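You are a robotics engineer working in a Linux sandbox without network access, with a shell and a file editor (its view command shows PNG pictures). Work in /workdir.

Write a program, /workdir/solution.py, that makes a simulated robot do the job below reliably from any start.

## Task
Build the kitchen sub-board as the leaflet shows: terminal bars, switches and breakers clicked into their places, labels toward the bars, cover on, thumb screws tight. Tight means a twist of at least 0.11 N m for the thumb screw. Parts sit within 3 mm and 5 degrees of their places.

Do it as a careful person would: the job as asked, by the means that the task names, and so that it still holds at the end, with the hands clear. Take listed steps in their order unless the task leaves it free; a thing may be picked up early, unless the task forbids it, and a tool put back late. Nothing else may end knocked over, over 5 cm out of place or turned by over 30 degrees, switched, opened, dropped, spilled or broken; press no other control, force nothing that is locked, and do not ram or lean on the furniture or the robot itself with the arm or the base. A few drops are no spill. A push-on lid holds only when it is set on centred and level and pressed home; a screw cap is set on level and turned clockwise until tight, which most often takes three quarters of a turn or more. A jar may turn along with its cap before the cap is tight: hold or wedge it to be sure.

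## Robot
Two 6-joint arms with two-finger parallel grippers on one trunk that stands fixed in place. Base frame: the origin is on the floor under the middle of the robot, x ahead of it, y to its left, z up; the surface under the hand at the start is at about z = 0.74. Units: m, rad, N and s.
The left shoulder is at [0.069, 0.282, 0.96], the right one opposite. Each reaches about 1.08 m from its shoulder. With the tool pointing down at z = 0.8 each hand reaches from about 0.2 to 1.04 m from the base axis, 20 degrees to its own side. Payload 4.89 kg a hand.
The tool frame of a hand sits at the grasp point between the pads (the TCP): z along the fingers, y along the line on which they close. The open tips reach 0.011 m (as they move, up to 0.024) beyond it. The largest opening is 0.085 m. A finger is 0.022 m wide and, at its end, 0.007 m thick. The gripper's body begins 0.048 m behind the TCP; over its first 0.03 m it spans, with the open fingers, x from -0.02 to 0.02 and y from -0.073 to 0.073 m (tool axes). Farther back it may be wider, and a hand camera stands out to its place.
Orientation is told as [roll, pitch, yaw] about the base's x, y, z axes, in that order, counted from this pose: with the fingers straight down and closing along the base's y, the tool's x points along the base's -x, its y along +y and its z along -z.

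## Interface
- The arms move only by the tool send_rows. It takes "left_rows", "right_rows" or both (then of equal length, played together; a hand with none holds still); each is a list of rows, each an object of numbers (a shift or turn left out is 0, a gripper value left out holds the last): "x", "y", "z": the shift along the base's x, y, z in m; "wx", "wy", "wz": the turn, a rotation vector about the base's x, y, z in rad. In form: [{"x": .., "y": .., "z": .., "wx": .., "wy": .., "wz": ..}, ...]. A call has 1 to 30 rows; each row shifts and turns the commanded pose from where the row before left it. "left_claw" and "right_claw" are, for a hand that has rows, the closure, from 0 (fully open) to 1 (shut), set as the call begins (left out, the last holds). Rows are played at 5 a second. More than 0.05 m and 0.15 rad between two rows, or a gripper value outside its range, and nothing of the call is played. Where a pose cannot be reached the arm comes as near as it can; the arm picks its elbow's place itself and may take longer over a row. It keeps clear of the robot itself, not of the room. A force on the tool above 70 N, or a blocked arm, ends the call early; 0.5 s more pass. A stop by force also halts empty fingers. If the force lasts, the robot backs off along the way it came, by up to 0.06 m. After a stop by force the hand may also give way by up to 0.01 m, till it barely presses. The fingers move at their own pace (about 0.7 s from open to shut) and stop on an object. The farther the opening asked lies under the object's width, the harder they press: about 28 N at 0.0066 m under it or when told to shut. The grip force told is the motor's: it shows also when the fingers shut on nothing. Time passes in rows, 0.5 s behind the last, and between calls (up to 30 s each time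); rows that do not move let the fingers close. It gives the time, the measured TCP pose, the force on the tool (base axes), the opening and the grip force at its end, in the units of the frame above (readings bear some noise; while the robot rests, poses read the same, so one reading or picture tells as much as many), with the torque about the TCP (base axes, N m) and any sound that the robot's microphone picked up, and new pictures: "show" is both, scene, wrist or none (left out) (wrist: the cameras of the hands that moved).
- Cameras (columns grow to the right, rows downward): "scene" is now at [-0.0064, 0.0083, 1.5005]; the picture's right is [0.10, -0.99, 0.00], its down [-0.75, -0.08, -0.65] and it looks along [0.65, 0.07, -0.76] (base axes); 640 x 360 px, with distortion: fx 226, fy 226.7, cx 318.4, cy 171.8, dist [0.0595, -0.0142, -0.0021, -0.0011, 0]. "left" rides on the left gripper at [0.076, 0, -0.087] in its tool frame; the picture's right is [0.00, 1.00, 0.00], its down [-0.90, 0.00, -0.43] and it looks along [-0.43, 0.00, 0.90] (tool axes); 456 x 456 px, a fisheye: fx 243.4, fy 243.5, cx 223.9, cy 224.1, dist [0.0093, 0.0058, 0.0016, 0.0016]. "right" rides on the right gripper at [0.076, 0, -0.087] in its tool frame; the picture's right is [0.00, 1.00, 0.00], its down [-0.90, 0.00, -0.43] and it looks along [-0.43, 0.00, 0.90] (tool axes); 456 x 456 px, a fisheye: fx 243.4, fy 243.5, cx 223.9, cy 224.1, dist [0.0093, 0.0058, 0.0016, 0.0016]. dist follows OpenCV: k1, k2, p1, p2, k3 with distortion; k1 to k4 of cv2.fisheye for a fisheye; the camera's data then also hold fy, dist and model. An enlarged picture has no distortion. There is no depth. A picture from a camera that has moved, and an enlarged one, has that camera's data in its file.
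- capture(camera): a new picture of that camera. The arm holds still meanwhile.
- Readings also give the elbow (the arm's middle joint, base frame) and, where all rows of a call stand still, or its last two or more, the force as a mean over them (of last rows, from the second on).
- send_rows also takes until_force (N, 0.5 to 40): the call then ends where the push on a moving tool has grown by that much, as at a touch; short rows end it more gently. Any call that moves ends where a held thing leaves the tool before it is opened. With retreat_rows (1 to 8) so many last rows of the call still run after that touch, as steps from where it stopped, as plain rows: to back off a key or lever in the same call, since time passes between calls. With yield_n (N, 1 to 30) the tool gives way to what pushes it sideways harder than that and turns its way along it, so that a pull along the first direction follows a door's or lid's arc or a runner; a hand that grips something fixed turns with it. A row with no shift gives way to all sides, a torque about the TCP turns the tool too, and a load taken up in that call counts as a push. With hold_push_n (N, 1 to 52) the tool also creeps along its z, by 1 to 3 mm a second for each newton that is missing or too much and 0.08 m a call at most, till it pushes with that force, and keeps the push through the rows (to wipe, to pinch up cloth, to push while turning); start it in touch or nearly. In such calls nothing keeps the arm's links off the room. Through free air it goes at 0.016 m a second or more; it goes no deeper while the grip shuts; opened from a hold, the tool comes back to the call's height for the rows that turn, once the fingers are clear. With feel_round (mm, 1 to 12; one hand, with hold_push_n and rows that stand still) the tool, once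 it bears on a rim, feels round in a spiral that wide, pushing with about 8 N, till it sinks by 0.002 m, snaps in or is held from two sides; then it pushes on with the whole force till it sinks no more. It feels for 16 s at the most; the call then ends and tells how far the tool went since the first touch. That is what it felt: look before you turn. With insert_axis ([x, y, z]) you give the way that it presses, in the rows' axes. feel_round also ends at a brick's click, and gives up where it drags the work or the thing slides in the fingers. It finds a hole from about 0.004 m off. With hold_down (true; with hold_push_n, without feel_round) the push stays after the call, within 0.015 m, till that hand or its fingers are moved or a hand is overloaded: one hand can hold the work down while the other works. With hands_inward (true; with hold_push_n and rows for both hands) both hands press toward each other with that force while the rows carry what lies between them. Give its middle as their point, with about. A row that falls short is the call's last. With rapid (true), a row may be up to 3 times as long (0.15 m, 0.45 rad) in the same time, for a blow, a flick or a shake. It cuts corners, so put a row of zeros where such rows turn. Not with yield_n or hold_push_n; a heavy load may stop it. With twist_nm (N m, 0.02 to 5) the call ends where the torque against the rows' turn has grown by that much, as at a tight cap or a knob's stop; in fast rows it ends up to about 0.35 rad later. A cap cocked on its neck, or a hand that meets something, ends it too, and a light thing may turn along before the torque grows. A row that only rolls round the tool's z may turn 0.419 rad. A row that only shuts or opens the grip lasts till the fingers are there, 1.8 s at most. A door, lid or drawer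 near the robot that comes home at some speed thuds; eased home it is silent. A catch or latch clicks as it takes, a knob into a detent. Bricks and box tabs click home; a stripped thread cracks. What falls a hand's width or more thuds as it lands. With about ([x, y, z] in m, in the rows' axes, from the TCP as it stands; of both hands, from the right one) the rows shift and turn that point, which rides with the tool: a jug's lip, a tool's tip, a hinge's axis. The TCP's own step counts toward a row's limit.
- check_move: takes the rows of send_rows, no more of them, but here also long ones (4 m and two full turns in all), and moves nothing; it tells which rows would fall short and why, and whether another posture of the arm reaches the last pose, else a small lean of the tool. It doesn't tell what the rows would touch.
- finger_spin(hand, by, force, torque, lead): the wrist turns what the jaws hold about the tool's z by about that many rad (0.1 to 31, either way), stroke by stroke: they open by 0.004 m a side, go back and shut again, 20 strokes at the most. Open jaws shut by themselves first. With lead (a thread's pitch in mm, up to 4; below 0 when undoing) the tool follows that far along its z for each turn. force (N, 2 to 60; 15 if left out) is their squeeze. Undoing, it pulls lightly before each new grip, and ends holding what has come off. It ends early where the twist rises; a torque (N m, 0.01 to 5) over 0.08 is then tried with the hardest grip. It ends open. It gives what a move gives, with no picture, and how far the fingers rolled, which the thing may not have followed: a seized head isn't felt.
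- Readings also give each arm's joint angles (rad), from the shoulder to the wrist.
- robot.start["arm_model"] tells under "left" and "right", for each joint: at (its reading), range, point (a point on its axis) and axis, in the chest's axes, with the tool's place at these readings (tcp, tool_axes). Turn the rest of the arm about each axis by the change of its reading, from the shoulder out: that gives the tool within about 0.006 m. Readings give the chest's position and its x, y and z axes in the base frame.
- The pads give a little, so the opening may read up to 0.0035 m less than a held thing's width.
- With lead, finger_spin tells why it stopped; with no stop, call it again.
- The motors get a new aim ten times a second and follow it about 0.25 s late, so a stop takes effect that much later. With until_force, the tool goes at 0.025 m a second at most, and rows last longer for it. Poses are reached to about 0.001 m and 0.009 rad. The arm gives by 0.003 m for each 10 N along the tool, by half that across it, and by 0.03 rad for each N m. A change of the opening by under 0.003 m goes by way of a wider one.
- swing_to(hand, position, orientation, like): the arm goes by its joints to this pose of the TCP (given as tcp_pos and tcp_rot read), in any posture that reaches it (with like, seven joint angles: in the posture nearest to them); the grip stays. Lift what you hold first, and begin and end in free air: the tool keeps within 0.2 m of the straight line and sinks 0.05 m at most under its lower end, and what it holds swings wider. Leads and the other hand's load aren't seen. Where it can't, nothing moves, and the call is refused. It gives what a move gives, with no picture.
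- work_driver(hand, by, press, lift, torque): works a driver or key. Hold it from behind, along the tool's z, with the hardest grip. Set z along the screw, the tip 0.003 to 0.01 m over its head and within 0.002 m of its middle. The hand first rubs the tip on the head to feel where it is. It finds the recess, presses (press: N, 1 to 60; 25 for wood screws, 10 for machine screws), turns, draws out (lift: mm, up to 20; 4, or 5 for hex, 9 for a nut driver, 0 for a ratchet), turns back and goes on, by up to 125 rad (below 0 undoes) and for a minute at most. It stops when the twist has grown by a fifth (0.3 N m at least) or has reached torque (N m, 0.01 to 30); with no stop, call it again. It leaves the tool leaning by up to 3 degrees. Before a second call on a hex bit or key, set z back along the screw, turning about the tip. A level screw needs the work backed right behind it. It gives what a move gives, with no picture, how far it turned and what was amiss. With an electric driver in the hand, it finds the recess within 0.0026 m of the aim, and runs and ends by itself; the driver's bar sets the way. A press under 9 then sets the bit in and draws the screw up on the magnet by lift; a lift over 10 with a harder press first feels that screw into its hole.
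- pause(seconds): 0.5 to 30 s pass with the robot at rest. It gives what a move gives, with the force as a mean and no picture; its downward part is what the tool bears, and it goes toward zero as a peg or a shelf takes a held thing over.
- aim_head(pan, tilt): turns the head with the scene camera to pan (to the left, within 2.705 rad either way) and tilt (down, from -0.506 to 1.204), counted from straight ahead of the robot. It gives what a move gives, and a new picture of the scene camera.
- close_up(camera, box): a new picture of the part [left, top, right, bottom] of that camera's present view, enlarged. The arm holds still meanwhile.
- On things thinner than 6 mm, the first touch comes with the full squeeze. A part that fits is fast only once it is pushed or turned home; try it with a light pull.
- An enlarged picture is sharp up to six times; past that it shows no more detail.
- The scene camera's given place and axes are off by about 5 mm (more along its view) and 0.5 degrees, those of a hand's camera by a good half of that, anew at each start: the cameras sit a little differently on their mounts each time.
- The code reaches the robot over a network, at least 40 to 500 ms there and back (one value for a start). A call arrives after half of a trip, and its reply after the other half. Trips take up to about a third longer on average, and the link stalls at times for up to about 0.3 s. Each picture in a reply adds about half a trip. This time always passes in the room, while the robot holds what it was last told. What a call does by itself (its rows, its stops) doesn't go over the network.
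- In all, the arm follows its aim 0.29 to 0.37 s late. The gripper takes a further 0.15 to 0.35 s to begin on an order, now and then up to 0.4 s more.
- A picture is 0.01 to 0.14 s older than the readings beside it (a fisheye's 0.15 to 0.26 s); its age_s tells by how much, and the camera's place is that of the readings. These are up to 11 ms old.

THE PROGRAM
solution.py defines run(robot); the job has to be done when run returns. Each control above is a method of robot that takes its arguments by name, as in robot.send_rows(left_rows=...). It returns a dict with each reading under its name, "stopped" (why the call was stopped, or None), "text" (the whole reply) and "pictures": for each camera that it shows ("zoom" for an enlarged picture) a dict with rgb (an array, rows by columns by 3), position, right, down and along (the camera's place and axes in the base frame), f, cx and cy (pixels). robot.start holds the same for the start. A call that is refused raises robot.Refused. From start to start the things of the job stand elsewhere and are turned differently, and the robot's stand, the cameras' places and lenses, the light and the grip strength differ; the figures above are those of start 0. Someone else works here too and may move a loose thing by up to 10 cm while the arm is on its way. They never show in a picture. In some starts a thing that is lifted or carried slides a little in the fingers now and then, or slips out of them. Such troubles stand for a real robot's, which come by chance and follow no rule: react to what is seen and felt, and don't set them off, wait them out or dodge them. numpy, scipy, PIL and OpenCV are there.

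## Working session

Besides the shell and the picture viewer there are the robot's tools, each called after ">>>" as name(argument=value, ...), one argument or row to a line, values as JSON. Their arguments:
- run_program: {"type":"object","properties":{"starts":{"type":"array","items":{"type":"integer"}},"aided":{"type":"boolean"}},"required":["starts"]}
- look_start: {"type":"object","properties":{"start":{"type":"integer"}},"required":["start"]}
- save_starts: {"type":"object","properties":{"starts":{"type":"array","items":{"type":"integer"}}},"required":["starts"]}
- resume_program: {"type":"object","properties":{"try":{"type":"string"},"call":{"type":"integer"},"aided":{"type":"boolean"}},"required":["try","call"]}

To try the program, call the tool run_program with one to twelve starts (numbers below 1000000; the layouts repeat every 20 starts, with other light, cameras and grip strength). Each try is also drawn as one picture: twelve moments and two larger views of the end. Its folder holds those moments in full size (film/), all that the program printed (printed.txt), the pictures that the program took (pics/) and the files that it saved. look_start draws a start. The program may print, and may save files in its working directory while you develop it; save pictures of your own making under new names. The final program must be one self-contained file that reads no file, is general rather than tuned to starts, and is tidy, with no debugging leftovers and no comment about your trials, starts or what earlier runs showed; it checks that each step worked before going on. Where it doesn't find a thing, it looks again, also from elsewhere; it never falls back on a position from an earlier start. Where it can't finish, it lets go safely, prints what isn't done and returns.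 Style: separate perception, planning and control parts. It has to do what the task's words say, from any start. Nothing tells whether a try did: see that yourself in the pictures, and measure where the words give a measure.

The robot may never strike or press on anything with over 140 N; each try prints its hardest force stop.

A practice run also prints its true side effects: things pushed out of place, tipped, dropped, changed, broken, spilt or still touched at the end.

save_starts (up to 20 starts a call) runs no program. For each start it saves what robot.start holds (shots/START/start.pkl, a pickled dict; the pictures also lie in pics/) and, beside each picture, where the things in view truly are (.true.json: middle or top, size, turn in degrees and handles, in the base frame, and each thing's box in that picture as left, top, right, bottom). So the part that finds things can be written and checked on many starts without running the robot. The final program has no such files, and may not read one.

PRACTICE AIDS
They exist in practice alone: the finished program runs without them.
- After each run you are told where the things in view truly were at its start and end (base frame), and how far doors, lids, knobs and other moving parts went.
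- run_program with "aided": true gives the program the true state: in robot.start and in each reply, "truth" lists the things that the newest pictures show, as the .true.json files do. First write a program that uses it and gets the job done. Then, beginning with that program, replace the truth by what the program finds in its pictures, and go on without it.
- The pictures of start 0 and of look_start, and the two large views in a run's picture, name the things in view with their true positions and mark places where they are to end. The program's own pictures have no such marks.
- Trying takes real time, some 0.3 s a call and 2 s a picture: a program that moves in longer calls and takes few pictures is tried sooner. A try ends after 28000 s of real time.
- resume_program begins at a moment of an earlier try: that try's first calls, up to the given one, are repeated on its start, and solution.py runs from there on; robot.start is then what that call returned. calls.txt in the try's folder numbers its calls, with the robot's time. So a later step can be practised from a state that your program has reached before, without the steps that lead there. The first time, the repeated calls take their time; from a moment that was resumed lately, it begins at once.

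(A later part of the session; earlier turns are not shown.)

```bash
cd /workdir && cat src/e_planning.py src/f_control.py
```

```text
# ======================================================================================
# Planning
# ======================================================================================

DOWN = frame(np.diag([-1.0, 1.0, -1.0]))    # the tool's axes with the fingers straight down
CRUISE = 0.125                              # over the table, for the lowest point that travels
MOST_LEAN = 1.0
RELEASE_GAP = 2.5 * MM
STROKE = 1.5                                # as far as the fingers can roll beside a switch
MARGINS = {"finger": 1 * MM, "link": 2 * MM, "body": 6 * MM}


class Setback(Exception):
    """A step went otherwise than planned; it may be tried again."""


def beam(start, end, half, beyond):
    """A box around a link's axis: its pose and its half sides."""
    pose = shift(*(start + end) / 2) @ swing(Z, unit(end - start))
    return pose, (half, half, np.linalg.norm(end - start) / 2 + beyond)


class Arm:
    """Where an arm can put its hand, elbow up, and where its links then are."""
    UPPER, FORE, INSET, WRIST, HAND = 0.425, 0.392, 0.134, 0.1, 0.242
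    MOST_SPAN, MOST_ROLL = 0.811, 2.85

    def __init__(self, name):
        self.name, self.side = name, 1 if name == "left" else -1
        self.base = np.array([0.06, 0.42 * self.side, 0.96])

    def _wrist(self, place, pointing):
        """The wrist's centre, the normal of the arm's plane, and the direction of the link before the hand."""
        centre = place - self.HAND * pointing
        x, y, _ = centre - self.base
        heading = np.arctan2(y, x) + self.side * np.arcsin(min(1.0, self.INSET / np.hypot(x, y)))
        across = np.array([-np.sin(heading), np.cos(heading), 0])
        return centre, across, unit(np.cross(pointing, across))

    def roll(self, pose):
        """The last joint's angle at this pose of the tool."""
        ahead = self._wrist(pose[:3, 3], pose[:3, 2])[2]
        return np.arctan2(-pose[:3, 0] @ np.cross(ahead, pose[:3, 2]), -pose[:3, 0] @ ahead)

    def pose_at(self, place, pointing, roll):
        ahead = self._wrist(place, pointing)[2]
        x = -np.cos(roll) * ahead - np.sin(roll) * np.cross(ahead, pointing)
        return frame(np.column_stack([x, np.cross(pointing, x), pointing]), place)

    def links(self, pose):
        """The wrist and forearm as solids, or None if the pose is out of reach."""
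        centre, across, ahead = self._wrist(pose[:3, 3], pose[:3, 2])
        bend = centre - self.WRIST * ahead
        end = bend + self.side * self.INSET * across
        out = end - self.base
        span = np.linalg.norm(out)
        if not 0.22 < span < self.MOST_SPAN or abs(self.roll(pose)) > self.MOST_ROLL:
            return None
        along = (self.UPPER ** 2 - self.FORE ** 2 + span ** 2) / (2 * span)
        elbow = self.base + (along * out + np.sqrt(self.UPPER ** 2 - along ** 2) * np.cross(out, across)) / span
        poses, half = zip(beam(centre + 0.05 * pose[:3, 2], centre, 0.04, 0.045), beam(centre, bend, 0.038, 0.045),
                          beam(bend, end, 0.038, 0.045), beam(end, elbow, 0.04, 0.04))
        return Solids(np.array(poses), np.array(half), np.full(4, 8 * MM))

    def sweep(self, start, end):
        """Close-set poses from start (left out) to end, on which the last joint turns steadily."""
        rolls = self.roll(start), self.roll(end)
        turning = abs(rolls[1] - rolls[0]) + angle_between(start[:3, 2], end[:3, 2])
        count = int(max(apart(start, end)[0] / 0.0149, turning / 0.06)) + 1
        return [self.pose_at((1 - t) * start[:3, 3] + t * end[:3, 3], unit((1 - t) * start[:3, 2] + t * end[:3, 2]),
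                             (1 - t) * rolls[0] + t * rolls[1]) for t in np.arange(1, count + 1) / count]


@lru_cache(maxsize=None)
def hand_solids(opening):
    shape = hand_shape(opening)
    return shape.solids(np.array([MARGINS[kind] for kind in shape.colours[:-1]]))


@dataclass
class Rig:
    """An arm, its hand's opening, and the solids of what it holds in the tool's frame."""
    arm: Arm
    opening: float
    load: Solids = None

    @property
    def solids(self):
        hand = hand_solids(round(self.opening, 4))
        return Solids.joined([hand, self.load]) if self.load else hand

    def slack(self, poses, obstacles, enough=0.01):
        """The least spare room at these poses, up to enough; -1 if one is out of reach."""
        links = [self.arm.links(pose) for pose in poses]
        if not all(links):
            return -1.0
        return Solids.joined([self.solids.at(poses), *links]).slack(obstacles, enough)

    def lowest(self, pose):
        solids = self.solids.at(pose)
        return (solids.poses[:, 2, 3] - (np.abs(solids.poses[:, 2, :3]) * solids.half).sum(1)).min()


def perches(rig, pose, table_z):
    """Poses over this one at travelling height, drawn back towards the shoulder more and more."""
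    rise = max(0.0, table_z + CRUISE - rig.lowest(pose))
    back = unit((rig.arm.base - pose[:3, 3]) * (1, 0.3, 0))
    return [shift(*(distance * back + rise * Z)) @ pose for distance in (0, 0.025, 0.05, 0.1, 0.17, 0.26)]


def perch(rig, pose, scene, obstacles):
    """The free pose at travelling height that is nearest to this one."""
    return max(perches(rig, pose, scene.table_z), key=lambda p: min(rig.slack([p], obstacles), 0))


def route(rig, start, goal, scene, obstacles):
    """Waypoints to the goal: straight if it is near, else up, across and down."""
    allowed = min(0.0, max(rig.slack([start], obstacles), -0.02), max(rig.slack([goal], obstacles), -0.002)) - 0.5 * MM

    def free(*stops):
        return all(rig.slack(rig.arm.sweep(a, b), obstacles) >= allowed for a, b in zip(stops, stops[1:]))

    def ways_up(pose):
        ways = []
        for top in perches(rig, pose, scene.table_z):
            rise = top[2, 3] - pose[2, 3]
            ways += [stops for stops in ([pose, shift(z=share * rise) @ pose, top] for share in (1, 0.4, 0))
                     if free(*stops)][:1]
        return ways

    if np.hypot(*(goal - start)[:2, 3]) < 0.06 and apart(start, goal)[1] < 0.3 and free(start, goal):
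        return [goal]
    pairs = itertools.product(enumerate(ways_up(start)), enumerate(ways_up(goal)))
    for (_, out), (_, into) in sorted(pairs, key=lambda pair: pair[0][0] + pair[1][0]):
        if free(out[-1], into[-1]):
            return out[1:] + into[::-1]
    raise Setback("there is no free way")


@dataclass(eq=False)
class Grasp:
    tool: np.ndarray    # the tool's pose in the part's frame
    width: float
    cost: float


def face_grasps(part, axis, block, extra_cost):
    """Grasps that pinch a block of the part along an axis, from all around and at many depths."""
    span = np.reshape(block[:6], (3, 2)) * MM
    closing, width = np.eye(3)[axis], span[axis, 1] - span[axis, 0]
    stations = [[span[k].mean()] if k == axis else np.arange(span[k, 0] + MM / 2, span[k, 1], MM) for k in range(3)]
    face = np.array(list(itertools.product(*stations)))
    enough = min(0.25 * len(face), 100)
    for tilt in np.radians(np.arange(-180, 180, 15)):
        pointing = apply(turn(closing * tilt), -Z)
        sideways = np.cross(closing, pointing)
        for depth, offset in itertools.product(np.arange(-16, 15, 2) * MM, np.arange(-12, 13, 4) * MM):
            tip = span.mean(1) + depth * pointing + offset * sideways
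            behind = (tip - face) @ pointing
            touched = face[(behind > 0) & (behind < PAD_LENGTH) & (np.abs((face - tip) @ sideways) < PAD_WIDTH / 2)]
            if len(touched) >= enough:
                lever = np.hypot(*(touched.mean(0) - span.mean(1))[:2])
                cost = extra_cost + 0.6 * np.log(400 / min(len(touched), 400)) + 40 * lever + 15 * abs(offset)
                for sign in (1, -1):
                    axes = np.column_stack([sign * sideways, sign * closing, pointing])
                    yield Grasp(frame(axes, tip - fingertip(width) * pointing), width, cost)


@lru_cache(maxsize=None)
def grasps(part):
    return [grasp for pinch in part.pinches for grasp in face_grasps(part, *pinch)]


@lru_cache(maxsize=None)
def suits(part, grasp):
    """Whether nothing of the hand but its pads meets the part."""
    hand = hand_solids(round(grasp.width + 2.6 * MM, 4)).at(grasp.tool @ shift(z=1.2 * MM))
    return hand.slack(part.shape.solids()) > 0


def standoff(part, tool, opening):
    """How far the tool, at this pose in the part's frame, has to draw back to be clear of the part."""
    return fingertip(opening) - apply(inv(tool), part.shape.corners)[:, 2].min() + 12 * MM


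def lean(tool):
    return np.arccos(np.clip(-tool[..., 2, 2], -1, 1))


def tightness(slack):
    return max(0.0, 1 - slack / (5 * MM)) ** 2


def pick_cost(arm, part, tool, width, obstacles):
    """The cost of picking with the tool at this pose, and the opening to come with; None if it cannot be done."""
    closed = Rig(arm, width).slack([tool @ shift(z=MM), shift(z=0.025) @ tool], obstacles)
    if closed < 0:
        return None
    options = []
    for gap, cost in ((7 * MM, 0), (3.5 * MM, 0.5)):
        opening = min(width + 2 * gap, WIDEST)
        back = standoff(part, inv(part.pose) @ tool, opening)
        slack = Rig(arm, opening).slack([tool @ shift(z=-share * back) for share in (0, 0.5, 1)], obstacles)
        if slack >= 0:
            options.append((cost + tightness(min(slack, closed)) + 0.03 * arm.roll(tool) ** 2, opening))
        if slack > 2 * MM:
            break
    return min(options, default=None)


def put_cost(arm, tool, width, obstacles):
    """The cost of letting go with the tool at this pose; None if it cannot be done."""
    poses = [tool, tool @ shift(z=-0.03), shift(z=0.025) @ tool, shift(z=0.06) @ tool]
    slack = Rig(arm, width + 2 * RELEASE_GAP).slack(poses, obstacles)
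    return tightness(slack) + 0.03 * arm.roll(tool) ** 2 if slack >= 0 else None


def best_put(arm, targets, tool, width, obstacles):
    """Of the part's target poses, the one that suits a hold (the tool in the part's frame), with its cost."""
    best = None
    for target in sorted(targets, key=lambda t: abs(arm.roll(t @ tool)))[:8]:
        cost = put_cost(arm, target @ tool, width, obstacles)
        if cost is not None and (best is None or cost < best[0]):
            best = cost, target
            if cost < 0.3:
                break
    return best


def free_places(scene, part, near):
    """A few level places on the table or on a board with room for the part and the fingers."""
    radius = np.hypot(*part.shape.corners[:, :2].T).max() + 8 * MM
    obstacles = scene.obstacles(part)
    places = []
    for x, y in itertools.product(np.arange(0.38, 0.8, 0.02), scene.box.pose[1, 3] + np.arange(-0.44, 0.45, 0.02)):
        z, level = scene.table_z, True
        for board in (board for board in scene.boards if board.pose is not None):
            outside = (np.abs(apply(inv(board.pose), (x, y, z))[:2]) - board.shape.spans[0, :2, 1]).max()
            level &= abs(outside) > radius + 5 * MM
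            z += board.shape.spans[0, 2, 1] * (outside < 0)
        column = Solids(shift(x, y, z + 0.16)[None], np.array([[radius, radius, 0.1]]), np.zeros(1))
        foot = Solids(shift(x, y, z + 0.07)[None], np.array([[radius, radius, 0.02]]), np.zeros(1))
        room = Solids.joined([column, foot, foot.at(shift(z=-0.045))]).slack(obstacles, 0.05) if level else -1
        if room > 0:
            places.append((np.hypot(x - near[0], y - near[1]) + abs(x - 0.55) - 6 * room, (x, y, z)))
    chosen = []
    for _, place in sorted(places):
        if len(chosen) < 3 and all(np.hypot(*np.subtract(place, other)[:2]) > 0.1 for other in chosen):
            chosen.append(np.array(place))
    return chosen


def set_down_targets(scene, part):
    """For each attitude in which the part may be set down, its poses at free places."""
    places = free_places(scene, part, part.pose[:3, 3])
    return [[resting(part.shape, up, yaw, place) for yaw in np.arange(12) * np.pi / 6]
            for up in part.rests for place in places]


@dataclass
class Transfer:
    """How a part is to be picked and where it then goes."""
    arm: Arm
    tool: np.ndarray    # the tool's pose in the part's frame
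    width: float
    opening: float
    target: np.ndarray
    to_seat: bool


def level_spin(part):
    """The turn of a round part about its axis that makes its y axis level."""
    slope_x, slope_y = part.pose[2, :2]
    if part.symmetry <= 2 or np.hypot(slope_x, slope_y) < 0.3:
        return frame()
    return turn(Z * np.arctan2(slope_y, slope_x))


def best_transfer(scene, part, arms, targets, to_seat, shunned):
    """The cheapest transfer of the part to one of the targets, which differ by turns about the upright."""
    obstacles, options = scene.obstacles(part), grasps(part)
    tools = np.array([grasp.tool for grasp in options])
    put_lean = lean(targets[0] @ tools)
    costs = np.array([grasp.cost for grasp in options]) + (3 if to_seat else 1) * put_lean ** 2
    queue = []
    for spin in (level_spin(part) @ spin for spin in part.spins):
        picks = part.pose @ spin @ tools
        fine = (lean(picks) < MOST_LEAN) & (put_lean < (part.lean if to_seat else MOST_LEAN))
        fine &= picks[:, 2, 3] + 0.012 * picks[:, 2, 2] > scene.table_z
        for arm in arms:
            total = costs + lean(picks) ** 2 + 0.7 * (arm.side * (part.pose[1, 3] - scene.box.pose[1, 3]) < 0)
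            for pose in shunned:
                total = total + 2 * (np.abs(picks[:, :3, 1] @ pose[:3, 1]) > 0.9) * (picks[:, :3, 2] @ pose[:3, 2] > 0.95)
            queue += [(total[k], arm, spin, options[k]) for k in np.flatnonzero(fine)]
    best, best_cost, feasible, puts = None, np.inf, 0, {}
    for cost, arm, spin, grasp in sorted(queue, key=lambda entry: entry[0])[:3000]:
        if cost > best_cost or feasible > 30:
            break
        if not suits(part, grasp) or puts.get((arm, grasp), True) is None:
            continue
        pick = pick_cost(arm, part, part.pose @ spin @ grasp.tool, grasp.width, obstacles)
        if pick and (arm, grasp) not in puts:
            puts[arm, grasp] = best_put(arm, targets, grasp.tool, grasp.width, obstacles)
        if pick and puts[arm, grasp]:
            feasible += 1
            put, target = puts[arm, grasp]
            if cost + pick[0] + put < best_cost:
                best_cost = cost + pick[0] + put
                best = Transfer(arm, spin @ grasp.tool, grasp.width, pick[1], target @ inv(spin), to_seat)
    return best


def seat_targets(scene, part):
    return [scene.box.pose @ part.seat @ spin for spin in part.spins]


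def plan_transfer(scene, part, arms, shunned=()):
    """Takes the part to its seat if one grasp can do that; else sets it down where and how the next can."""
    plan = best_transfer(scene, part, arms, seat_targets(scene, part), True, shunned)
    for targets in () if plan else set_down_targets(scene, part):
        plan = plan or best_transfer(scene, part, arms, targets, False, shunned)
    if not plan:
        raise Setback("there is no way to grasp it")
    return plan


def plan_turning(scene, screw, arms):
    """The arm that turns a thumb screw, and its tool's pose in the box's frame in the middle of a stroke."""
    options, obstacles = [], scene.obstacles(scene.box)
    for arm, yaw in itertools.product(arms, (0, np.pi)):
        tool = screw.seat @ shift(z=(SHANK + 2) * MM + fingertip(SCREW_HEAD)) @ turn(Z * yaw) @ DOWN
        pose = scene.box.pose @ tool
        if Rig(arm, 0.03).slack([pose @ turn(Z * STROKE * share) for share in (-0.5, 0, 0.5)], obstacles) > 0:
            options.append((abs(arm.roll(pose)) - 10 * arm.side * pose[1, 3], arm, tool))
    if not options:
        raise Setback("neither hand can turn it")
    return min(options, key=lambda option: option[0])[1:]
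# ======================================================================================
# Control
# ======================================================================================

ROW_KEYS = ("x", "y", "z", "wx", "wy", "wz")
STILL = np.zeros(6)
WIDE_BOX = (96, 40, 352, 296)   # the part of a hand camera's picture that the fingers leave free


def thinned(start, poses):
    """As few of the close-set poses as keep each step within a row's limits."""
    kept = [start]
    for pose, following in zip(poses, poses[1:]):
        distance, angle = apart(kept[-1], following)
        if distance > 0.046 or angle > 0.135:
            kept.append(pose)
    return kept[1:] + poses[-1:]


class Hand:
    """One arm's hand: its readings, its camera and its motions."""

    def __init__(self, robot, name):
        self.robot, self.name = robot, name
        self.arm, self.camera = Arm(name), Camera()
        self.load = self.hold = self.width = None   # what it holds, that thing's pose in the tool, how wide
        self._read(robot.start)
        self.aim = self.pose                        # the commanded pose, from which the rows count
        picture = robot.start["pictures"].get(name) or robot.capture(camera=name)["pictures"][name]
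        self.mount = inv(self.pose) @ stated_pose(picture)
        self.lens = picture["f"], np.array([picture["cx"], picture["cy"]]), picture["rgb"].shape[0]

    def _moved_to(self, pose):
        self.pose = pose
        if self.load:
            self.load.pose = pose @ self.hold

    def _read(self, reply):
        axes = Rotation.from_euler("xyz", reply[f"{self.name}_tcp_rot"]).as_matrix()
        self._moved_to(frame(axes, reply[f"{self.name}_tcp_pos"]) @ DOWN)
        self.opening = reply[f"{self.name}_opening"]

    @property
    def rig(self):
        load = self.load.shape.solids(2 * MM).at(self.hold) if self.load else None
        return Rig(self.arm, self.opening, load)

    def _send(self, steps, opening=None, **options):
        """Plays the steps as rows. Tells whether the call was stopped."""
        options[f"{self.name}_rows"] = [dict(zip(ROW_KEYS, map(float, step))) for step in steps]
        if opening is not None:
            options[f"{self.name}_claw"] = float(np.clip(1 - opening / WIDEST, 0, 1))
        try:
            reply = self.robot.send_rows(**options)
        except self.robot.Refused as refusal:
            raise Setback(f"a move was refused: {refusal}") from refusal
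        self._read(reply)
        for step in steps:
            self.aim = nudge(self.aim, step)
        # The arm scatters about its aim, so a reading corrects the aim only in part, unless the rows were cut short.
        scatter = step_between(self.aim, self.pose)
        cut_short = reply["stopped"] or np.linalg.norm(scatter[:3]) > 6 * MM or np.linalg.norm(scatter[3:]) > 0.03
        self.aim = nudge(self.aim, scatter * (1 if cut_short else 0.2 * np.any(steps)))
        if self.load and (self.opening < self.width - 5 * MM or "left the tool" in str(reply["stopped"])):
            self.width = self.opening
            if self.opening < 2 * MM or reply["stopped"]:
                self.load = None
            raise Setback("it slipped in the fingers")
        return bool(reply["stopped"])

    def _play(self, poses, rest, **options):
        steps = [step_between(a, b) for a, b in zip([self.aim, *poses], poses)]
        return self._send(steps + [STILL] * rest, **options)

    def follow(self, waypoints):
        """Goes through the waypoints in free air and comes to rest."""
        stops = [self.aim, *waypoints]
        poses = [pose for a, b in zip(stops, stops[1:]) if max(apart(a, b)) > 1e-4
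                 for pose in thinned(a, self.arm.sweep(a, b))]
        while poses:
            now, poses = line(self.aim, poses[0], 0.049, 0.148) + poses[1:24], poses[24:]
            self._play(now, 0 if poses else 3)
            if apart(self.pose, now[-1])[0] > 0.012:
                raise Setback("the arm fell short")

    def feel(self, goal, force, length=5 * MM):
        """Goes straight to the goal unless the push grows by the force. Tells whether it did."""
        distance, angle = apart(self.aim, goal)
        poses = line(self.aim, goal, max(length, distance / 28), max(0.04, angle / 28))
        return self._play(poses, 0, until_force=force)

    def spread(self, opening):
        """Sets the fingers to an opening; what they held is let go."""
        self.load = None
        if abs(opening - self.opening) > 1.5 * MM:
            self._send([STILL] * 2, opening)

    def take(self, part, width):
        """Shuts the fingers on the part."""
        before = self.opening
        self._send([STILL] * 3, 0.0)
        if abs(self.opening - width) > 4 * MM:
            self.spread(before)
            raise Setback("the fingers did not shut on it as planned")
        self.load, self.hold, self.width = part, inv(self.pose) @ part.pose, width

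    def roll_to(self, goal, opening, pace=0.4, **options):
        """Sets the fingers, then rolls the hand about its own axis to the goal. Tells whether it was stopped."""
        angle = step_between(self.aim, goal)[3:] @ goal[:3, 2]
        count = int(abs(angle) / pace) + 1
        rolls = [np.r_[0, 0, 0, goal[:3, 2] * angle / count]] * count
        return self._send([STILL, step_between(self.aim, goal @ turn(-Z * angle)), *rolls], opening, **options)

    def stroke(self, middle, angle, width, twist, pace):
        """Turns a knob clockwise by one stroke. Tells whether it took the twist."""
        self.roll_to(middle @ turn(-Z * angle / 2), width + 2 * RELEASE_GAP)
        return self.roll_to(middle @ turn(Z * angle / 2), 0.0, pace, twist_nm=twist)

    def look(self, points=None):
        """A picture of the points, or a wide one."""
        box = WIDE_BOX
        if points is not None:
            f, centre, size = self.lens
            local = apply(inv(self.pose @ self.mount), points)
            pixels = centre + f * unit(local[:, :2]) * np.arctan2(np.hypot(*local[:, :2].T), local[:, 2])[:, None]
            low, high = np.clip([pixels.min(0), pixels.max(0)], 50, size - 50)
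            half = max((high - low).max() / 2, 38)
            middle = np.clip((low + high) / 2, half + 30, size - half - 30)
            box = np.clip([*(middle - half), *(middle + half)], 0, size)
        picture = self.robot.close_up(camera=self.name, box=[int(side) for side in box])["pictures"]["zoom"]
        self._moved_to(stated_pose(picture) @ inv(self.mount))
        return View(picture, self.camera, [(hand_shape(self.opening), self.pose)])


class Head:
    def __init__(self, robot):
        self.robot, self.camera = robot, Camera()

    def look(self, pan, tilt):
        whole = self.robot.aim_head(pan=pan, tilt=tilt)["pictures"]["scene"]
        centre, half = np.array([whole["cx"], whole["cy"]]), whole["f"] * np.array([0.62, 0.35])
        box = np.clip([centre - half, centre + half], 0, whole["rgb"].shape[1::-1])
        reply = self.robot.close_up(camera="scene", box=[int(side) for side in box.ravel()])
        return View(reply["pictures"]["zoom"], self.camera)
```

```bash
cd /workdir && cat src/g_job.py dev/log.py
```

```text
# ======================================================================================
# The job
# ======================================================================================

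STATIONS = {"left": ((0.58, 0.22), (0.81, 0.22), (0.81, 0.56), (0.58, 0.56)),
            "right": ((0.58, -0.12), (0.81, -0.12), (0.81, -0.46), (0.58, -0.46))}
MORE_STATIONS = {"left": ((0.42, 0.3), (0.7, 0.05), (0.7, 0.4), (0.7, 0.72), (0.42, 0.6)),
                 "right": ((0.42, -0.1), (0.7, -0.29), (0.7, -0.62), (0.42, -0.45))}
STATION_HEIGHT = 0.35
SIDE_STEPS = ((-0.1, 0), (0.01, 0.12), (0.01, -0.12))
# For calibration: how the hand leans forward and outward, its roll, and where the box is in the camera's frame.
SQUINTS = ((0, 0, 0, (0, -0.04, 0.22)), (0, 0, 1.7, (0.12, -0.08, 0.26)), (0, 0.4, 0.8, (0, -0.05, 0.36)),
           (0.4, 0, 0, (0, -0.13, 0.25)), (0, 0, -1.7, (-0.12, -0.08, 0.26)), (0, -0.4, -0.8, (0, -0.03, 0.24)),
           (0, 0, 2.6, (0, -0.04, 0.3)), (-0.3, 0, 0, (0, -0.04, 0.3)))
TRIES = 8
TIGHT, MOST_STROKES = 0.16, 60


class Unfinished(Exception):
    """The job cannot be finished."""


def around(thing, pose, border):
    """The corners of a box around the thing at this pose, with a border at its sides."""
    corners = apply(pose, thing.shape.corners)
    low, high = corners.min(0) - (border, border, 0), corners.max(0) + (border, border, 0)
    return np.array(list(itertools.product(*zip(low, high))))


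class Job:
    def __init__(self, robot):
        self.scene = Scene()
        self.head = Head(robot)
        self.hands = {name: Hand(robot, name) for name in STATIONS}
        self.tight = []

    # ---- getting about

    def travel(self, hand, goal):
        hand.follow(route(hand.rig, hand.aim, goal, self.scene, self.scene.obstacles(hand.load)))

    def hover(self, hand, pose):
        """Brings the hand to travelling height over the pose, or as near to that as is free."""
        self.travel(hand, perch(hand.rig, pose, self.scene, self.scene.obstacles(hand.load)))

    def station(self, x, y, height=STATION_HEIGHT):
        return shift(x, y, self.scene.table_z + height) @ DOWN

    def park(self, hand):
        goal = self.station(0.42, 0.64 * hand.arm.side)
        if apart(hand.pose, goal)[0] > 0.02:
            self.travel(hand, goal)

    def use(self, name):
        """That hand, once the other is out of its way."""
        for other in self.hands.values():
            if other.name != name:
                self.park(other)
        return self.hands[name]

    def hand_for(self, place):
        """The hand that is to look at a place: the one on that side or, near the middle, the one that is nearer."""
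        return self.use(min(self.hands.values(), key=lambda hand: 0.2 * np.linalg.norm(hand.pose[:3, 3] - place)
                            - hand.arm.side * (place[1] - 0.04)).name)

    # ---- looking

    def survey(self, stations):
        """Wide pictures from the stations."""
        views = []
        for name, places in stations.items():
            for x, y in places:
                hand = self.use(name)
                self.hover(hand, self.station(x, y))
                hand.spread(WIDEST)
                views.append(hand.look())
        return views

    def inspect(self, points, sides=3):
        """Enlarged pictures of the points, from so many sides."""
        middle, views = points.mean(0), []
        hand = self.hand_for(middle)
        for dx, dy in SIDE_STEPS[:sides]:
            self.hover(hand, self.station(max(middle[0] + dx, 0.36), middle[1] + dy, 0.26))
            hand.spread(WIDEST)
            views.append(hand.look(points))
        return views

    def locate(self, thing, views, thorough=False):
        """Notes the thing's pose, or None. A part that is not plain from the views is inspected."""
        scene = self.scene
        if not isinstance(thing, Part):
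            scene.search(thing, views)
            return
        for fit in scene.candidates(thing, views, thorough):
            thing.pose = fit.pose
            if fit.weight > SURE_FIT:
                return
            close = self.inspect(around(thing, thing.pose, 0.03), 3 if thorough else 1)
            fit = scene.best_fit_at(thing, scene.sights(close, thing), thing.middle[:2], thorough)
            if fit.weight > GOOD_FIT:
                thing.pose = fit.pose
                scene.track(thing, close + views, GOOD_FIT)
                return
        thing.pose = None

    def find(self, thing):
        """Looks for a thing that is not where it was: around its last place, then all over the table."""
        last, thing.pose = thing.pose, None
        views = []
        if last is not None:
            views = self.inspect(around(thing, shift(z=self.scene.table_z - last[2, 3]) @ last, 0.11))
        for stations, thorough in (({}, False), ({}, True), (STATIONS, False), (MORE_STATIONS, False), ({}, True)):
            views += self.survey(stations)
            if views:
                self.locate(thing, views, thorough)
            if thing.pose is not None:
                return
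        raise Setback(f"the {thing.name} is not to be found")

    def calibrate(self, name):
        """Finds how a hand's camera sits, from pictures of the box taken at several angles and distances."""
        scene, box, views = self.scene, self.scene.box, []
        if box.pose is None:
            self.find(box)
        hand = self.use(name)
        for forward, outward, roll, seen_at in SQUINTS:
            side = hand.arm.side
            pose = hand.arm.pose_at(box.middle, unit(np.array([forward, outward * side, -1])), roll)
            pose = shift(*(box.middle - apply(pose @ hand.mount, seen_at))) @ pose
            if len(views) < 6 and hand.rig.slack([pose], scene.obstacles(), 0.03) > 0.015:
                self.travel(hand, pose)
                views.append(hand.look(apply(box.pose, box.shape.corners)))
        if not scene.calibrate(hand.camera, views):
            raise Setback("the pictures of the box do not agree")

    def take_stock(self):
        """Surveys the table, calibrates both hand cameras and finds everything."""
        scene = self.scene
        views = self.survey(STATIONS)
        for hand in self.hands.values():
            self.park(hand)
        head_views = [self.head.look(pan, 0.62) for pan in (0.2, -0.3)]
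        for camera in (self.head.camera, *(hand.camera for hand in self.hands.values())):
            camera.balance([view for view in views + head_views if view.camera is camera], scene.table_z)
        scene.measure_table(views)
        scene.search(scene.box, views, rough=True)
        for stand in scene.stands:
            scene.search(stand, views + head_views, rough=True)
        for name in self.hands:
            self.persist(f"calibrating the {name} camera", self.calibrate, name)
        for thing in sorted(scene.parts, key=lambda part: part.colour in ("slate", "dark")) + scene.boards:
            self.locate(thing, views)
        scene.search_block(views)

    def check_part(self, hand, part, border):
        """Brings a loose part's pose up to date. Tells whether it is still where it was."""
        before = part.pose
        if not self.scene.track(part, [hand.look(around(part, before, border))]):
            self.find(part)
        distance, angle = apart(before, part.pose)
        return distance < 4 * MM and angle * part.shape.radius < 4 * MM

    def check_hold(self, hand):
        """Measures how the part sits in the fingers. Tells whether it could be made out."""
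        part = hand.load
        found = self.scene.track_held(part, hand.look(around(part, part.pose, 6 * MM)), hand.pose)
        hand.hold = inv(hand.pose) @ part.pose
        return found

    def check_box(self, hand, part, border):
        """Measures where the box is, by the surroundings of the part's seat. Tells whether it is still where it was."""
        scene, before = self.scene, self.scene.box.pose
        if not scene.track(scene.box, [hand.look(around(part, before @ part.seat, border))]):
            raise Setback("the box is not where it was")
        return apart(before, scene.box.pose)[0] < 4 * MM

    # ---- handling

    def grasp(self, part, shunned):
        """Takes hold of the part where it is. Returns the hand and the plan. Grasps that fail are shunned."""
        if part.pose is None:
            self.find(part)
        for _ in range(4):
            plan = plan_transfer(self.scene, part, [hand.arm for hand in self.hands.values()], shunned)
            hand = self.use(plan.arm.name)
            ready = plan.tool @ shift(z=-standoff(part, plan.tool, plan.opening))
            self.hover(hand, part.pose @ ready)
            hand.spread(plan.opening)
            if self.check_part(hand, part, 0.035):
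                self.travel(hand, part.pose @ ready)
                if self.check_part(hand, part, 0.012):
                    break
        else:
            raise Setback("it is never where it was seen last")
        grip = part.pose @ plan.tool
        shunned.append(grip)
        hand.feel(part.pose @ ready @ shift(z=6 * MM), 4)
        if hand.feel(grip, 4) and apart(hand.pose, grip)[0] > 3 * MM:
            hand.follow([part.pose @ ready])
            raise Setback("a finger met something on the way down")
        hand.take(part, plan.width)
        hand.hold = squared(hand.hold, inv(plan.tool))
        shunned.pop()
        return hand, plan

    def lift(self, hand):
        if hand.feel(shift(z=0.025) @ hand.aim, 8):
            self.let_go(hand)
            raise Setback("it is stuck where it lies")

    def let_go(self, hand):
        """Opens the fingers a little and draws the hand back from the part."""
        part, opening = hand.load, hand.width + 2 * RELEASE_GAP
        back = standoff(part, inv(hand.hold), opening)
        hand.spread(opening)
        hand.follow([hand.aim @ shift(z=-back)])

    def set_down(self, hand, targets=()):
        """Sets what the hand holds down at one of the targets, or else at any free place."""
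        scene, part = self.scene, hand.load
        self.hover(hand, hand.aim)
        self.check_hold(hand)
        tool, obstacles = inv(hand.hold), scene.obstacles(part)
        for group in itertools.chain([targets], set_down_targets(scene, part)):
            choice = best_put(hand.arm, [t for t in group if lean(t @ tool) < MOST_LEAN + 0.2], tool, hand.width, obstacles)
            if choice:
                goal = choice[1] @ tool
                self.travel(hand, shift(z=0.015) @ goal)
                hand.feel(shift(z=-5 * MM) @ goal, 3, 3 * MM)
                self.let_go(hand)
                return
        raise Setback("there is no place to set it down")

    def seated_tool(self, hand, seat):
        """Where the tool is once its load sits at this seat, if the hand has room there."""
        goal = self.scene.box.pose @ seat @ inv(hand.hold)
        if Rig(hand.arm, hand.width).slack([goal], self.scene.obstacles(hand.load)) < -3 * MM:
            raise Setback("held as it is, the hand has no room at the seat")
        return goal

    def check_load(self, hand, border):
        """Measures the hold and the box. Tells whether both are about as they were."""
        before = hand.hold
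        if not self.check_hold(hand):
            raise Setback("it does not sit in the fingers as it should")
        return self.check_box(hand, hand.load, border) and apart(before, hand.hold)[0] < 4 * MM

    def insert(self, hand, seat):
        """Brings the hand's load over its seat and pushes it home."""
        part, box = hand.load, self.scene.box
        for _ in range(3):
            self.hover(hand, self.seated_tool(hand, seat))
            if self.check_load(hand, 0.07):
                break
        start = shift(*box.pose[:3, :3] @ part.lead_in) @ self.seated_tool(hand, seat)
        self.travel(hand, shift(z=max(0.0, hand.aim[2, 3] - start[2, 3])) @ start)
        for attempt in range(7):
            met = hand.feel(start, 4)
            if met:
                hand.follow([shift(z=6 * MM) @ hand.aim])
            steady = self.check_load(hand, 0.04)
            goal = self.seated_tool(hand, seat)
            if steady and not met and self.push_home(hand, goal, attempt):
                return
            start = shift(*box.pose[:3, :3] @ part.lead_in) @ goal
            start[2, 3] = start[2, 3] if met else goal[2, 3] + part.lead_in[2]
        raise Setback("it does not go into its seat")

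    def push_home(self, hand, goal, attempt):
        """One push from over the seat. Tells whether the part went home; if not, it is lifted again."""
        part = hand.load
        over = shift(z=min(part.lead_in[2], hand.aim[2, 3] - goal[2, 3])) @ goal
        hand.feel(over, 4, 2 * MM)
        force = part.push * (1 + 0.1 * attempt)
        hand.feel(shift(z=-4 * MM - force * 0.3 * MM) @ goal, force, 3 * MM)
        if hand.pose[2, 3] - goal[2, 3] < 3 * MM:
            if not part.pull or hand.feel(shift(z=5 * MM) @ hand.aim, part.pull, 1 * MM):
                return True
        hand.feel(shift(z=goal[2, 3] + part.lead_in[2] - hand.aim[2, 3]) @ hand.aim, 8)
        return False

    def fit(self, part, shunned):
        """Takes the part to its seat, if need be by way of other places, and checks it there."""
        scene = self.scene
        if part.pull or part.pose is None or not scene.is_seated(part):
            hand, plan = self.grasp(part, shunned)
            for _ in range(3):
                if not plan.to_seat:
                    self.lift(hand)
                    self.set_down(hand, [plan.target])
                    hand, plan = self.grasp(part, shunned)
            if not plan.to_seat:
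                self.let_go(hand)
                raise Setback("setting it down does not bring it nearer to its seat")
            if scene.is_seated(part, above=9 * MM):
                seat = scene.seat_of(part, part.pose)
                home = self.push_home(hand, self.seated_tool(hand, seat), 0)
            else:
                seat, home = scene.seat_of(part, plan.target), False
            if not home:
                self.lift(hand)
                self.insert(hand, seat)
            self.let_go(hand)
            hand.spread(max(hand.opening, 0.06))
            view = hand.look(around(part, scene.box.pose @ part.seat, 0.04))
            if not (scene.track(scene.box, [view]) and scene.track(part, [view]) and scene.is_seated(part)):
                raise Setback("it is not in its seat")
        scene.join(part)

    def tighten(self, screw):
        """Runs a thumb screw down, stroke by stroke, until it takes the twist that makes it tight."""
        scene, box = self.scene, self.scene.box
        arm, tool = plan_turning(scene, screw, [hand.arm for hand in self.hands.values()])
        hand = self.use(arm.name)
        for height in (0.09, 0.025):
            self.travel(hand, shift(z=height) @ box.pose @ tool)
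            hand.spread(SCREW_HEAD + 2 * RELEASE_GAP)
            self.check_box(hand, screw, 0.07)
        grip = box.pose @ tool
        hand.feel(shift(z=0.02) @ grip, 4)
        if hand.feel(grip, 4) and apart(hand.pose, grip)[0] > 3 * MM:
            raise Setback("a finger met something on the way down")
        try:
            for _ in range(MOST_STROKES):
                if hand.stroke(grip, STROKE, SCREW_HEAD, TIGHT, 0.2) and hand.stroke(grip, 0.6, SCREW_HEAD, TIGHT, 0.05):
                    self.tight.append(screw)
                    return
            raise Setback("it does not get tight")
        finally:
            hand.roll_to(grip, SCREW_HEAD + 2 * RELEASE_GAP)
            hand.follow([shift(z=0.03) @ hand.aim])

    # ---- the whole

    def free_hands(self):
        for hand in self.hands.values():
            if hand.load:
                self.set_down(hand)
            self.hover(hand, hand.aim)

    def recover(self):
        """Frees both hands and brings the scene up to date."""
        scene = self.scene
        self.free_hands()
        views = self.survey(STATIONS)
        things = [thing for thing in (scene.box, *scene.loose) if thing.pose is not None]
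        lost = [(thing, thing.pose) for thing in things if not scene.track(thing, views)]
        for thing, _ in lost:
            thing.pose = None
        for thing, last in lost:
            thing.pose = last
            self.find(thing)

    def persist(self, what, step, *arguments):
        """Does a step; after a setback it takes stock and tries again."""
        for attempt in range(TRIES):
            try:
                if attempt:
                    self.recover()
                return step(*arguments)
            except Setback as setback:
                print(f"{what}: {setback}")
        raise Unfinished(what)

    def build(self):
        self.take_stock()
        for part in self.scene.loose:
            self.persist(f"fitting the {part.name}", self.fit, part, [])
        for screw in self.scene.parts[-2:]:
            self.persist(f"tightening the {screw.name}", self.tighten, screw)

    def withdraw(self):
        """Sets down what is still held and takes the hands away."""
        try:
            self.free_hands()
            for hand in self.hands.values():
                self.park(hand)
        except Setback as setback:
            print(f"taking the hands away: {setback}")

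    def undone(self):
        return ([f"fitting the {part.name}" for part in self.scene.loose]
                + [f"tightening the {screw.name}" for screw in self.scene.parts[-2:] if screw not in self.tight])


def run(robot):
    job = Job(robot)
    try:
        job.build()
    except (Unfinished, Setback) as reason:
        print(f"Given up: {reason}")
    job.withdraw()
    print("Not done: " + "; ".join(job.undone()) if job.undone() else "The sub-board is built.")
import pickle, time, traceback, os
LOG = dict(views=[], truth={}, t=0.0, n=globals().get('RESUME_N', 0), job=None, wall=time.time(), cpu=time.process_time())
def say(*a):
    with open('log.txt', 'a') as f:
        print('%3d %5.0f' % (LOG['n'], LOG['t']), *a, file=f)
def r1(v, k=1e3, n=1): return '[' + ' '.join('%.*f' % (n, x * k) for x in np.ravel(v)) + ']'
TRUE = {'back box': 'sub-board back box', 'cover': 'sub-board cover', 'main switch': 'red main switch', 'trip switch': 'grey trip switch', 'hob breaker': 'purple hob breaker', 'oven breaker': 'orange oven breaker', 'socket breaker': 'teal socket breaker', 'light breaker': 'yellow light breaker', 'first thumb screw': 'thumb screw', 'second thumb screw': 'thumb screw'}
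def versus(name, shape, pose):
    if pose is None: return 'None'
    m = apply(pose, shape.middle if name != 'back box' else (0, 0, 0.0355)); yaw = np.degrees(np.arctan2(pose[1, 0], pose[0, 0])); tilt = np.degrees(np.arccos(np.clip(pose[2, 2], -1, 1)))
    s = '%s y%.1f t%.1f' % (r1(m), yaw, tilt)
    ts = LOG['truth'].get(TRUE.get(name, name))
    if ts:
        t = min(ts, key=lambda t: np.linalg.norm(m - t['centre']))
        s += ' | true d%s y%.0f t%.0f' % (r1(m - t['centre']), t['yaw'], t['tilt'])
    return s
class Spy:
    def __init__(self, robot):
        self._r = robot; self.start = robot.start; self.Refused = robot.Refused; self._truth(robot.start)
    def _truth(self, o):
        t = o.get('truth') or []; t = t if isinstance(t, list) else t.get('things', [])
        if t:
            LOG['truth'] = {}
            for k in t:
                if 'size' in k: LOG['truth'].setdefault(k['name'], []).append(k)
    def __getattr__(self, name):
        f = getattr(self._r, name)
        def call(**k):
            o = f(**k); LOG['n'] += 1; LOG['t'] = o.get('t', LOG['t']); self._truth(o)
            if name in ('send_rows', 'finger_spin'):
                h = k.get('hand') or ('left' if 'left_rows' in k else 'right')
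                opts = {a: (round(b, 2) if isinstance(b, float) else b) for a, b in k.items() if not a.endswith('rows') and a != 'hand'}
                if opts or o.get('stopped') or o.get('heard') or LOG.get('all'):
                    say('   ', h[0], len(k.get(h + '_rows', [])), opts, r1(o[h + '_tcp_pos']), 'F', r1(o[h + '_force'], 1, 0), 'Tz %.2f' % o[h + '_wrist_torque'][2], 'w%.1f' % (o[h + '_opening'] * 1e3), 'g%.0f' % o[h + '_gripper_force'], str(o.get('stopped') or '').replace(' (%s hand)' % h, '').replace('stopped in row ', '').replace('the force on the tool', 'F')[:int(LOG.get('w', 40))], o.get('heard') or '')
            return o
        return call
def wrap(owner, name, after=None, before=None):
    get = (lambda: owner[name]) if isinstance(owner, dict) else (lambda: getattr(owner, name))
    f = get()
    def g(*a, **k):
        if before: before(*a, **k)
        t0 = time.process_time()
        try: r = f(*a, **k)
        except Setback as e:
            if not getattr(e, 'said', 0): say('!!', name, e); e.said = 1
            raise
        if after: after(r, time.process_time() - t0, *a, **k)
        return r
    if isinstance(owner, dict): owner[name] = g
    else: setattr(owner, name, g)
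def name_of(shape):
    s = LOG['job'].scene
    return next((t.name for t in [s.box, *s.parts, *s.stands, *s.boards, s.block] if t.shape is shape), '?')
def fit_text(f, shape): return 'e%.2f c%.2f s%.1f %s' % (f.edges, f.colours, f.seen, versus(name_of(shape), shape, f.pose))
def keep_view(v, dt, who, *a):
    job = LOG['job']; s = job.scene; v.number = len(LOG['views'])
    hand = getattr(who, 'name', 'scene')
    if hand != 'scene':
        pass
    LOG['views'].append(dict(n=LOG['n'], hand=hand, png=cv2.imencode('.png', v.rgb.astype(np.uint8))[1], stated=v.stated, f=v.f, centre=v.centre, tool=getattr(who, 'pose', None), opening=getattr(who, 'opening', None),
        load=getattr(getattr(who, 'load', None), 'name', None), before={t.name: t.pose for t in s.known()}, fitted=[p.name for p in s.fitted], truth=LOG['truth'], fits=[]))
def said_fit(f, dt, sights, shape, *a):
    ns = [s.view.number for s in sights]
    for n in ns: LOG['views'][n]['fits'].append((name_of(shape), f.pose, f.edges, f.colours))
    say('  see', name_of(shape)[:9], 'v%s' % (ns[0] if len(ns) == 1 else len(ns) * '*'), fit_text(f, shape))
def said_plan(p, dt, scene, part, *a):
    t = part.pose @ p.tool
    say('  plan', p.arm.name, 'seat' if p.to_seat else 'DOWN at ' + r1(p.target[:3, 3], n=0), 'w%.0f/%.0f' % (p.width * 1e3, p.opening * 1e3), 'tcp', r1(p.tool[:3, 3], n=0), 'z', r1(p.tool[:3, 2], 1, 2), 'lean %.2f/%.2f' % (lean(t), lean(p.target @ p.tool)), 'roll %.1f/%.1f' % (p.arm.roll(t), p.arm.roll(p.target @ p.tool)), '%.0fs' % dt)
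G = globals()
wrap(Hand, 'look', keep_view); wrap(Head, 'look', keep_view)
wrap(G, 'follow_up', said_fit); wrap(G, 'plan_transfer', said_plan); wrap(G, 'route')
wrap(Scene, 'best_fit_at', lambda f, dt, s, th, *a: say('  spot', th.name[:9], fit_text(f, th.shape), '%.0fs' % dt))
wrap(Scene, 'search_block', lambda f, dt, s, *a: say('  block', fit_text(f, s.block.shape)))
wrap(Scene, 'calibrate', lambda ok, dt, s, cam, vs: say('  cal', ok, len(vs), r1(step_between(frame(), cam.correction)), versus('back box', s.box.shape, s.box.pose)))
wrap(Scene, 'track_held', lambda ok, dt, s, part, v, tool: say('  held', ok, r1(step_between(part._before, part.pose)[:3] @ tool[:3, :3]), r1(step_between(part._before, part.pose)[3:] @ tool[:3, :3], n=0)), lambda s, part, v, tool: setattr(part, '_before', part.pose))
wrap(Scene, 'join', lambda ok, dt, s, part: part.pose is not None and say('  JOIN', part.name, r1(step_between(s.seat_of(part, part.pose), inv(s.box.pose) @ part.pose))))
wrap(Job, 'push_home', lambda ok, dt, j, hand, goal, *a: say('  push', ok, r1(step_between(goal, hand.pose))))
for n in ('grasp', 'insert', 'set_down', 'recover', 'find', 'check_load', 'tighten', 'fit', 'calibrate'):
    if hasattr(Job, n): wrap(Job, n, before=(lambda n: lambda *a, **k: say(' ', n.upper()))(n) if n in ('set_down', 'recover', 'find', 'tighten') else None)
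def save_state(job, tag):
    s = job.scene
    state = dict(poses={t.name: t.pose for t in [s.box, *s.parts, *s.stands, *s.boards, s.block]}, fitted=[p.name for p in s.fitted], table_z=s.table_z, cams={n: (h.camera.correction, h.camera.table) for n, h in job.hands.items()}, head=job.head.camera.table, mounts={n: h.mount for n, h in job.hands.items()})
    LOG.setdefault('states', {})[LOG['n']] = (tag, state)
wrap(Job, 'persist', before=lambda j, what, *a: (say('==', what), save_state(j, what)))
_init = Job.__init__
def _job_init(self, robot):
    LOG['job'] = self; _init(self, robot)
    if 'RESUME' in G:
        st = pickle.loads(bytes.fromhex(RESUME)); s = self.scene; s.table_z = st['table_z']
        for t in [s.box, *s.parts, *s.stands, *s.boards, s.block]: t.pose = None if st['poses'][t.name] is None else np.array(st['poses'][t.name])
        for p in s.parts:
            if p.name in st['fitted']: s.join(p)
        for n, h in self.hands.items(): h.camera.correction, h.camera.table = map(np.array, st['cams'][n])
        self.take_stock = lambda: None
Job.__init__ = _job_init
_run = run
def run(robot):
    try: _run(Spy(robot))
    except Exception:
        say(traceback.format_exc()); print('crash')
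    finally:
        save_state(LOG['job'], 'end'); say('cpu %.0f wall %.0f' % (time.process_time() - LOG['cpu'], time.time() - LOG['wall']))
        pickle.dump({k: v for k, v in LOG.items() if k != 'job'}, open('log.pkl', 'wb'))
```

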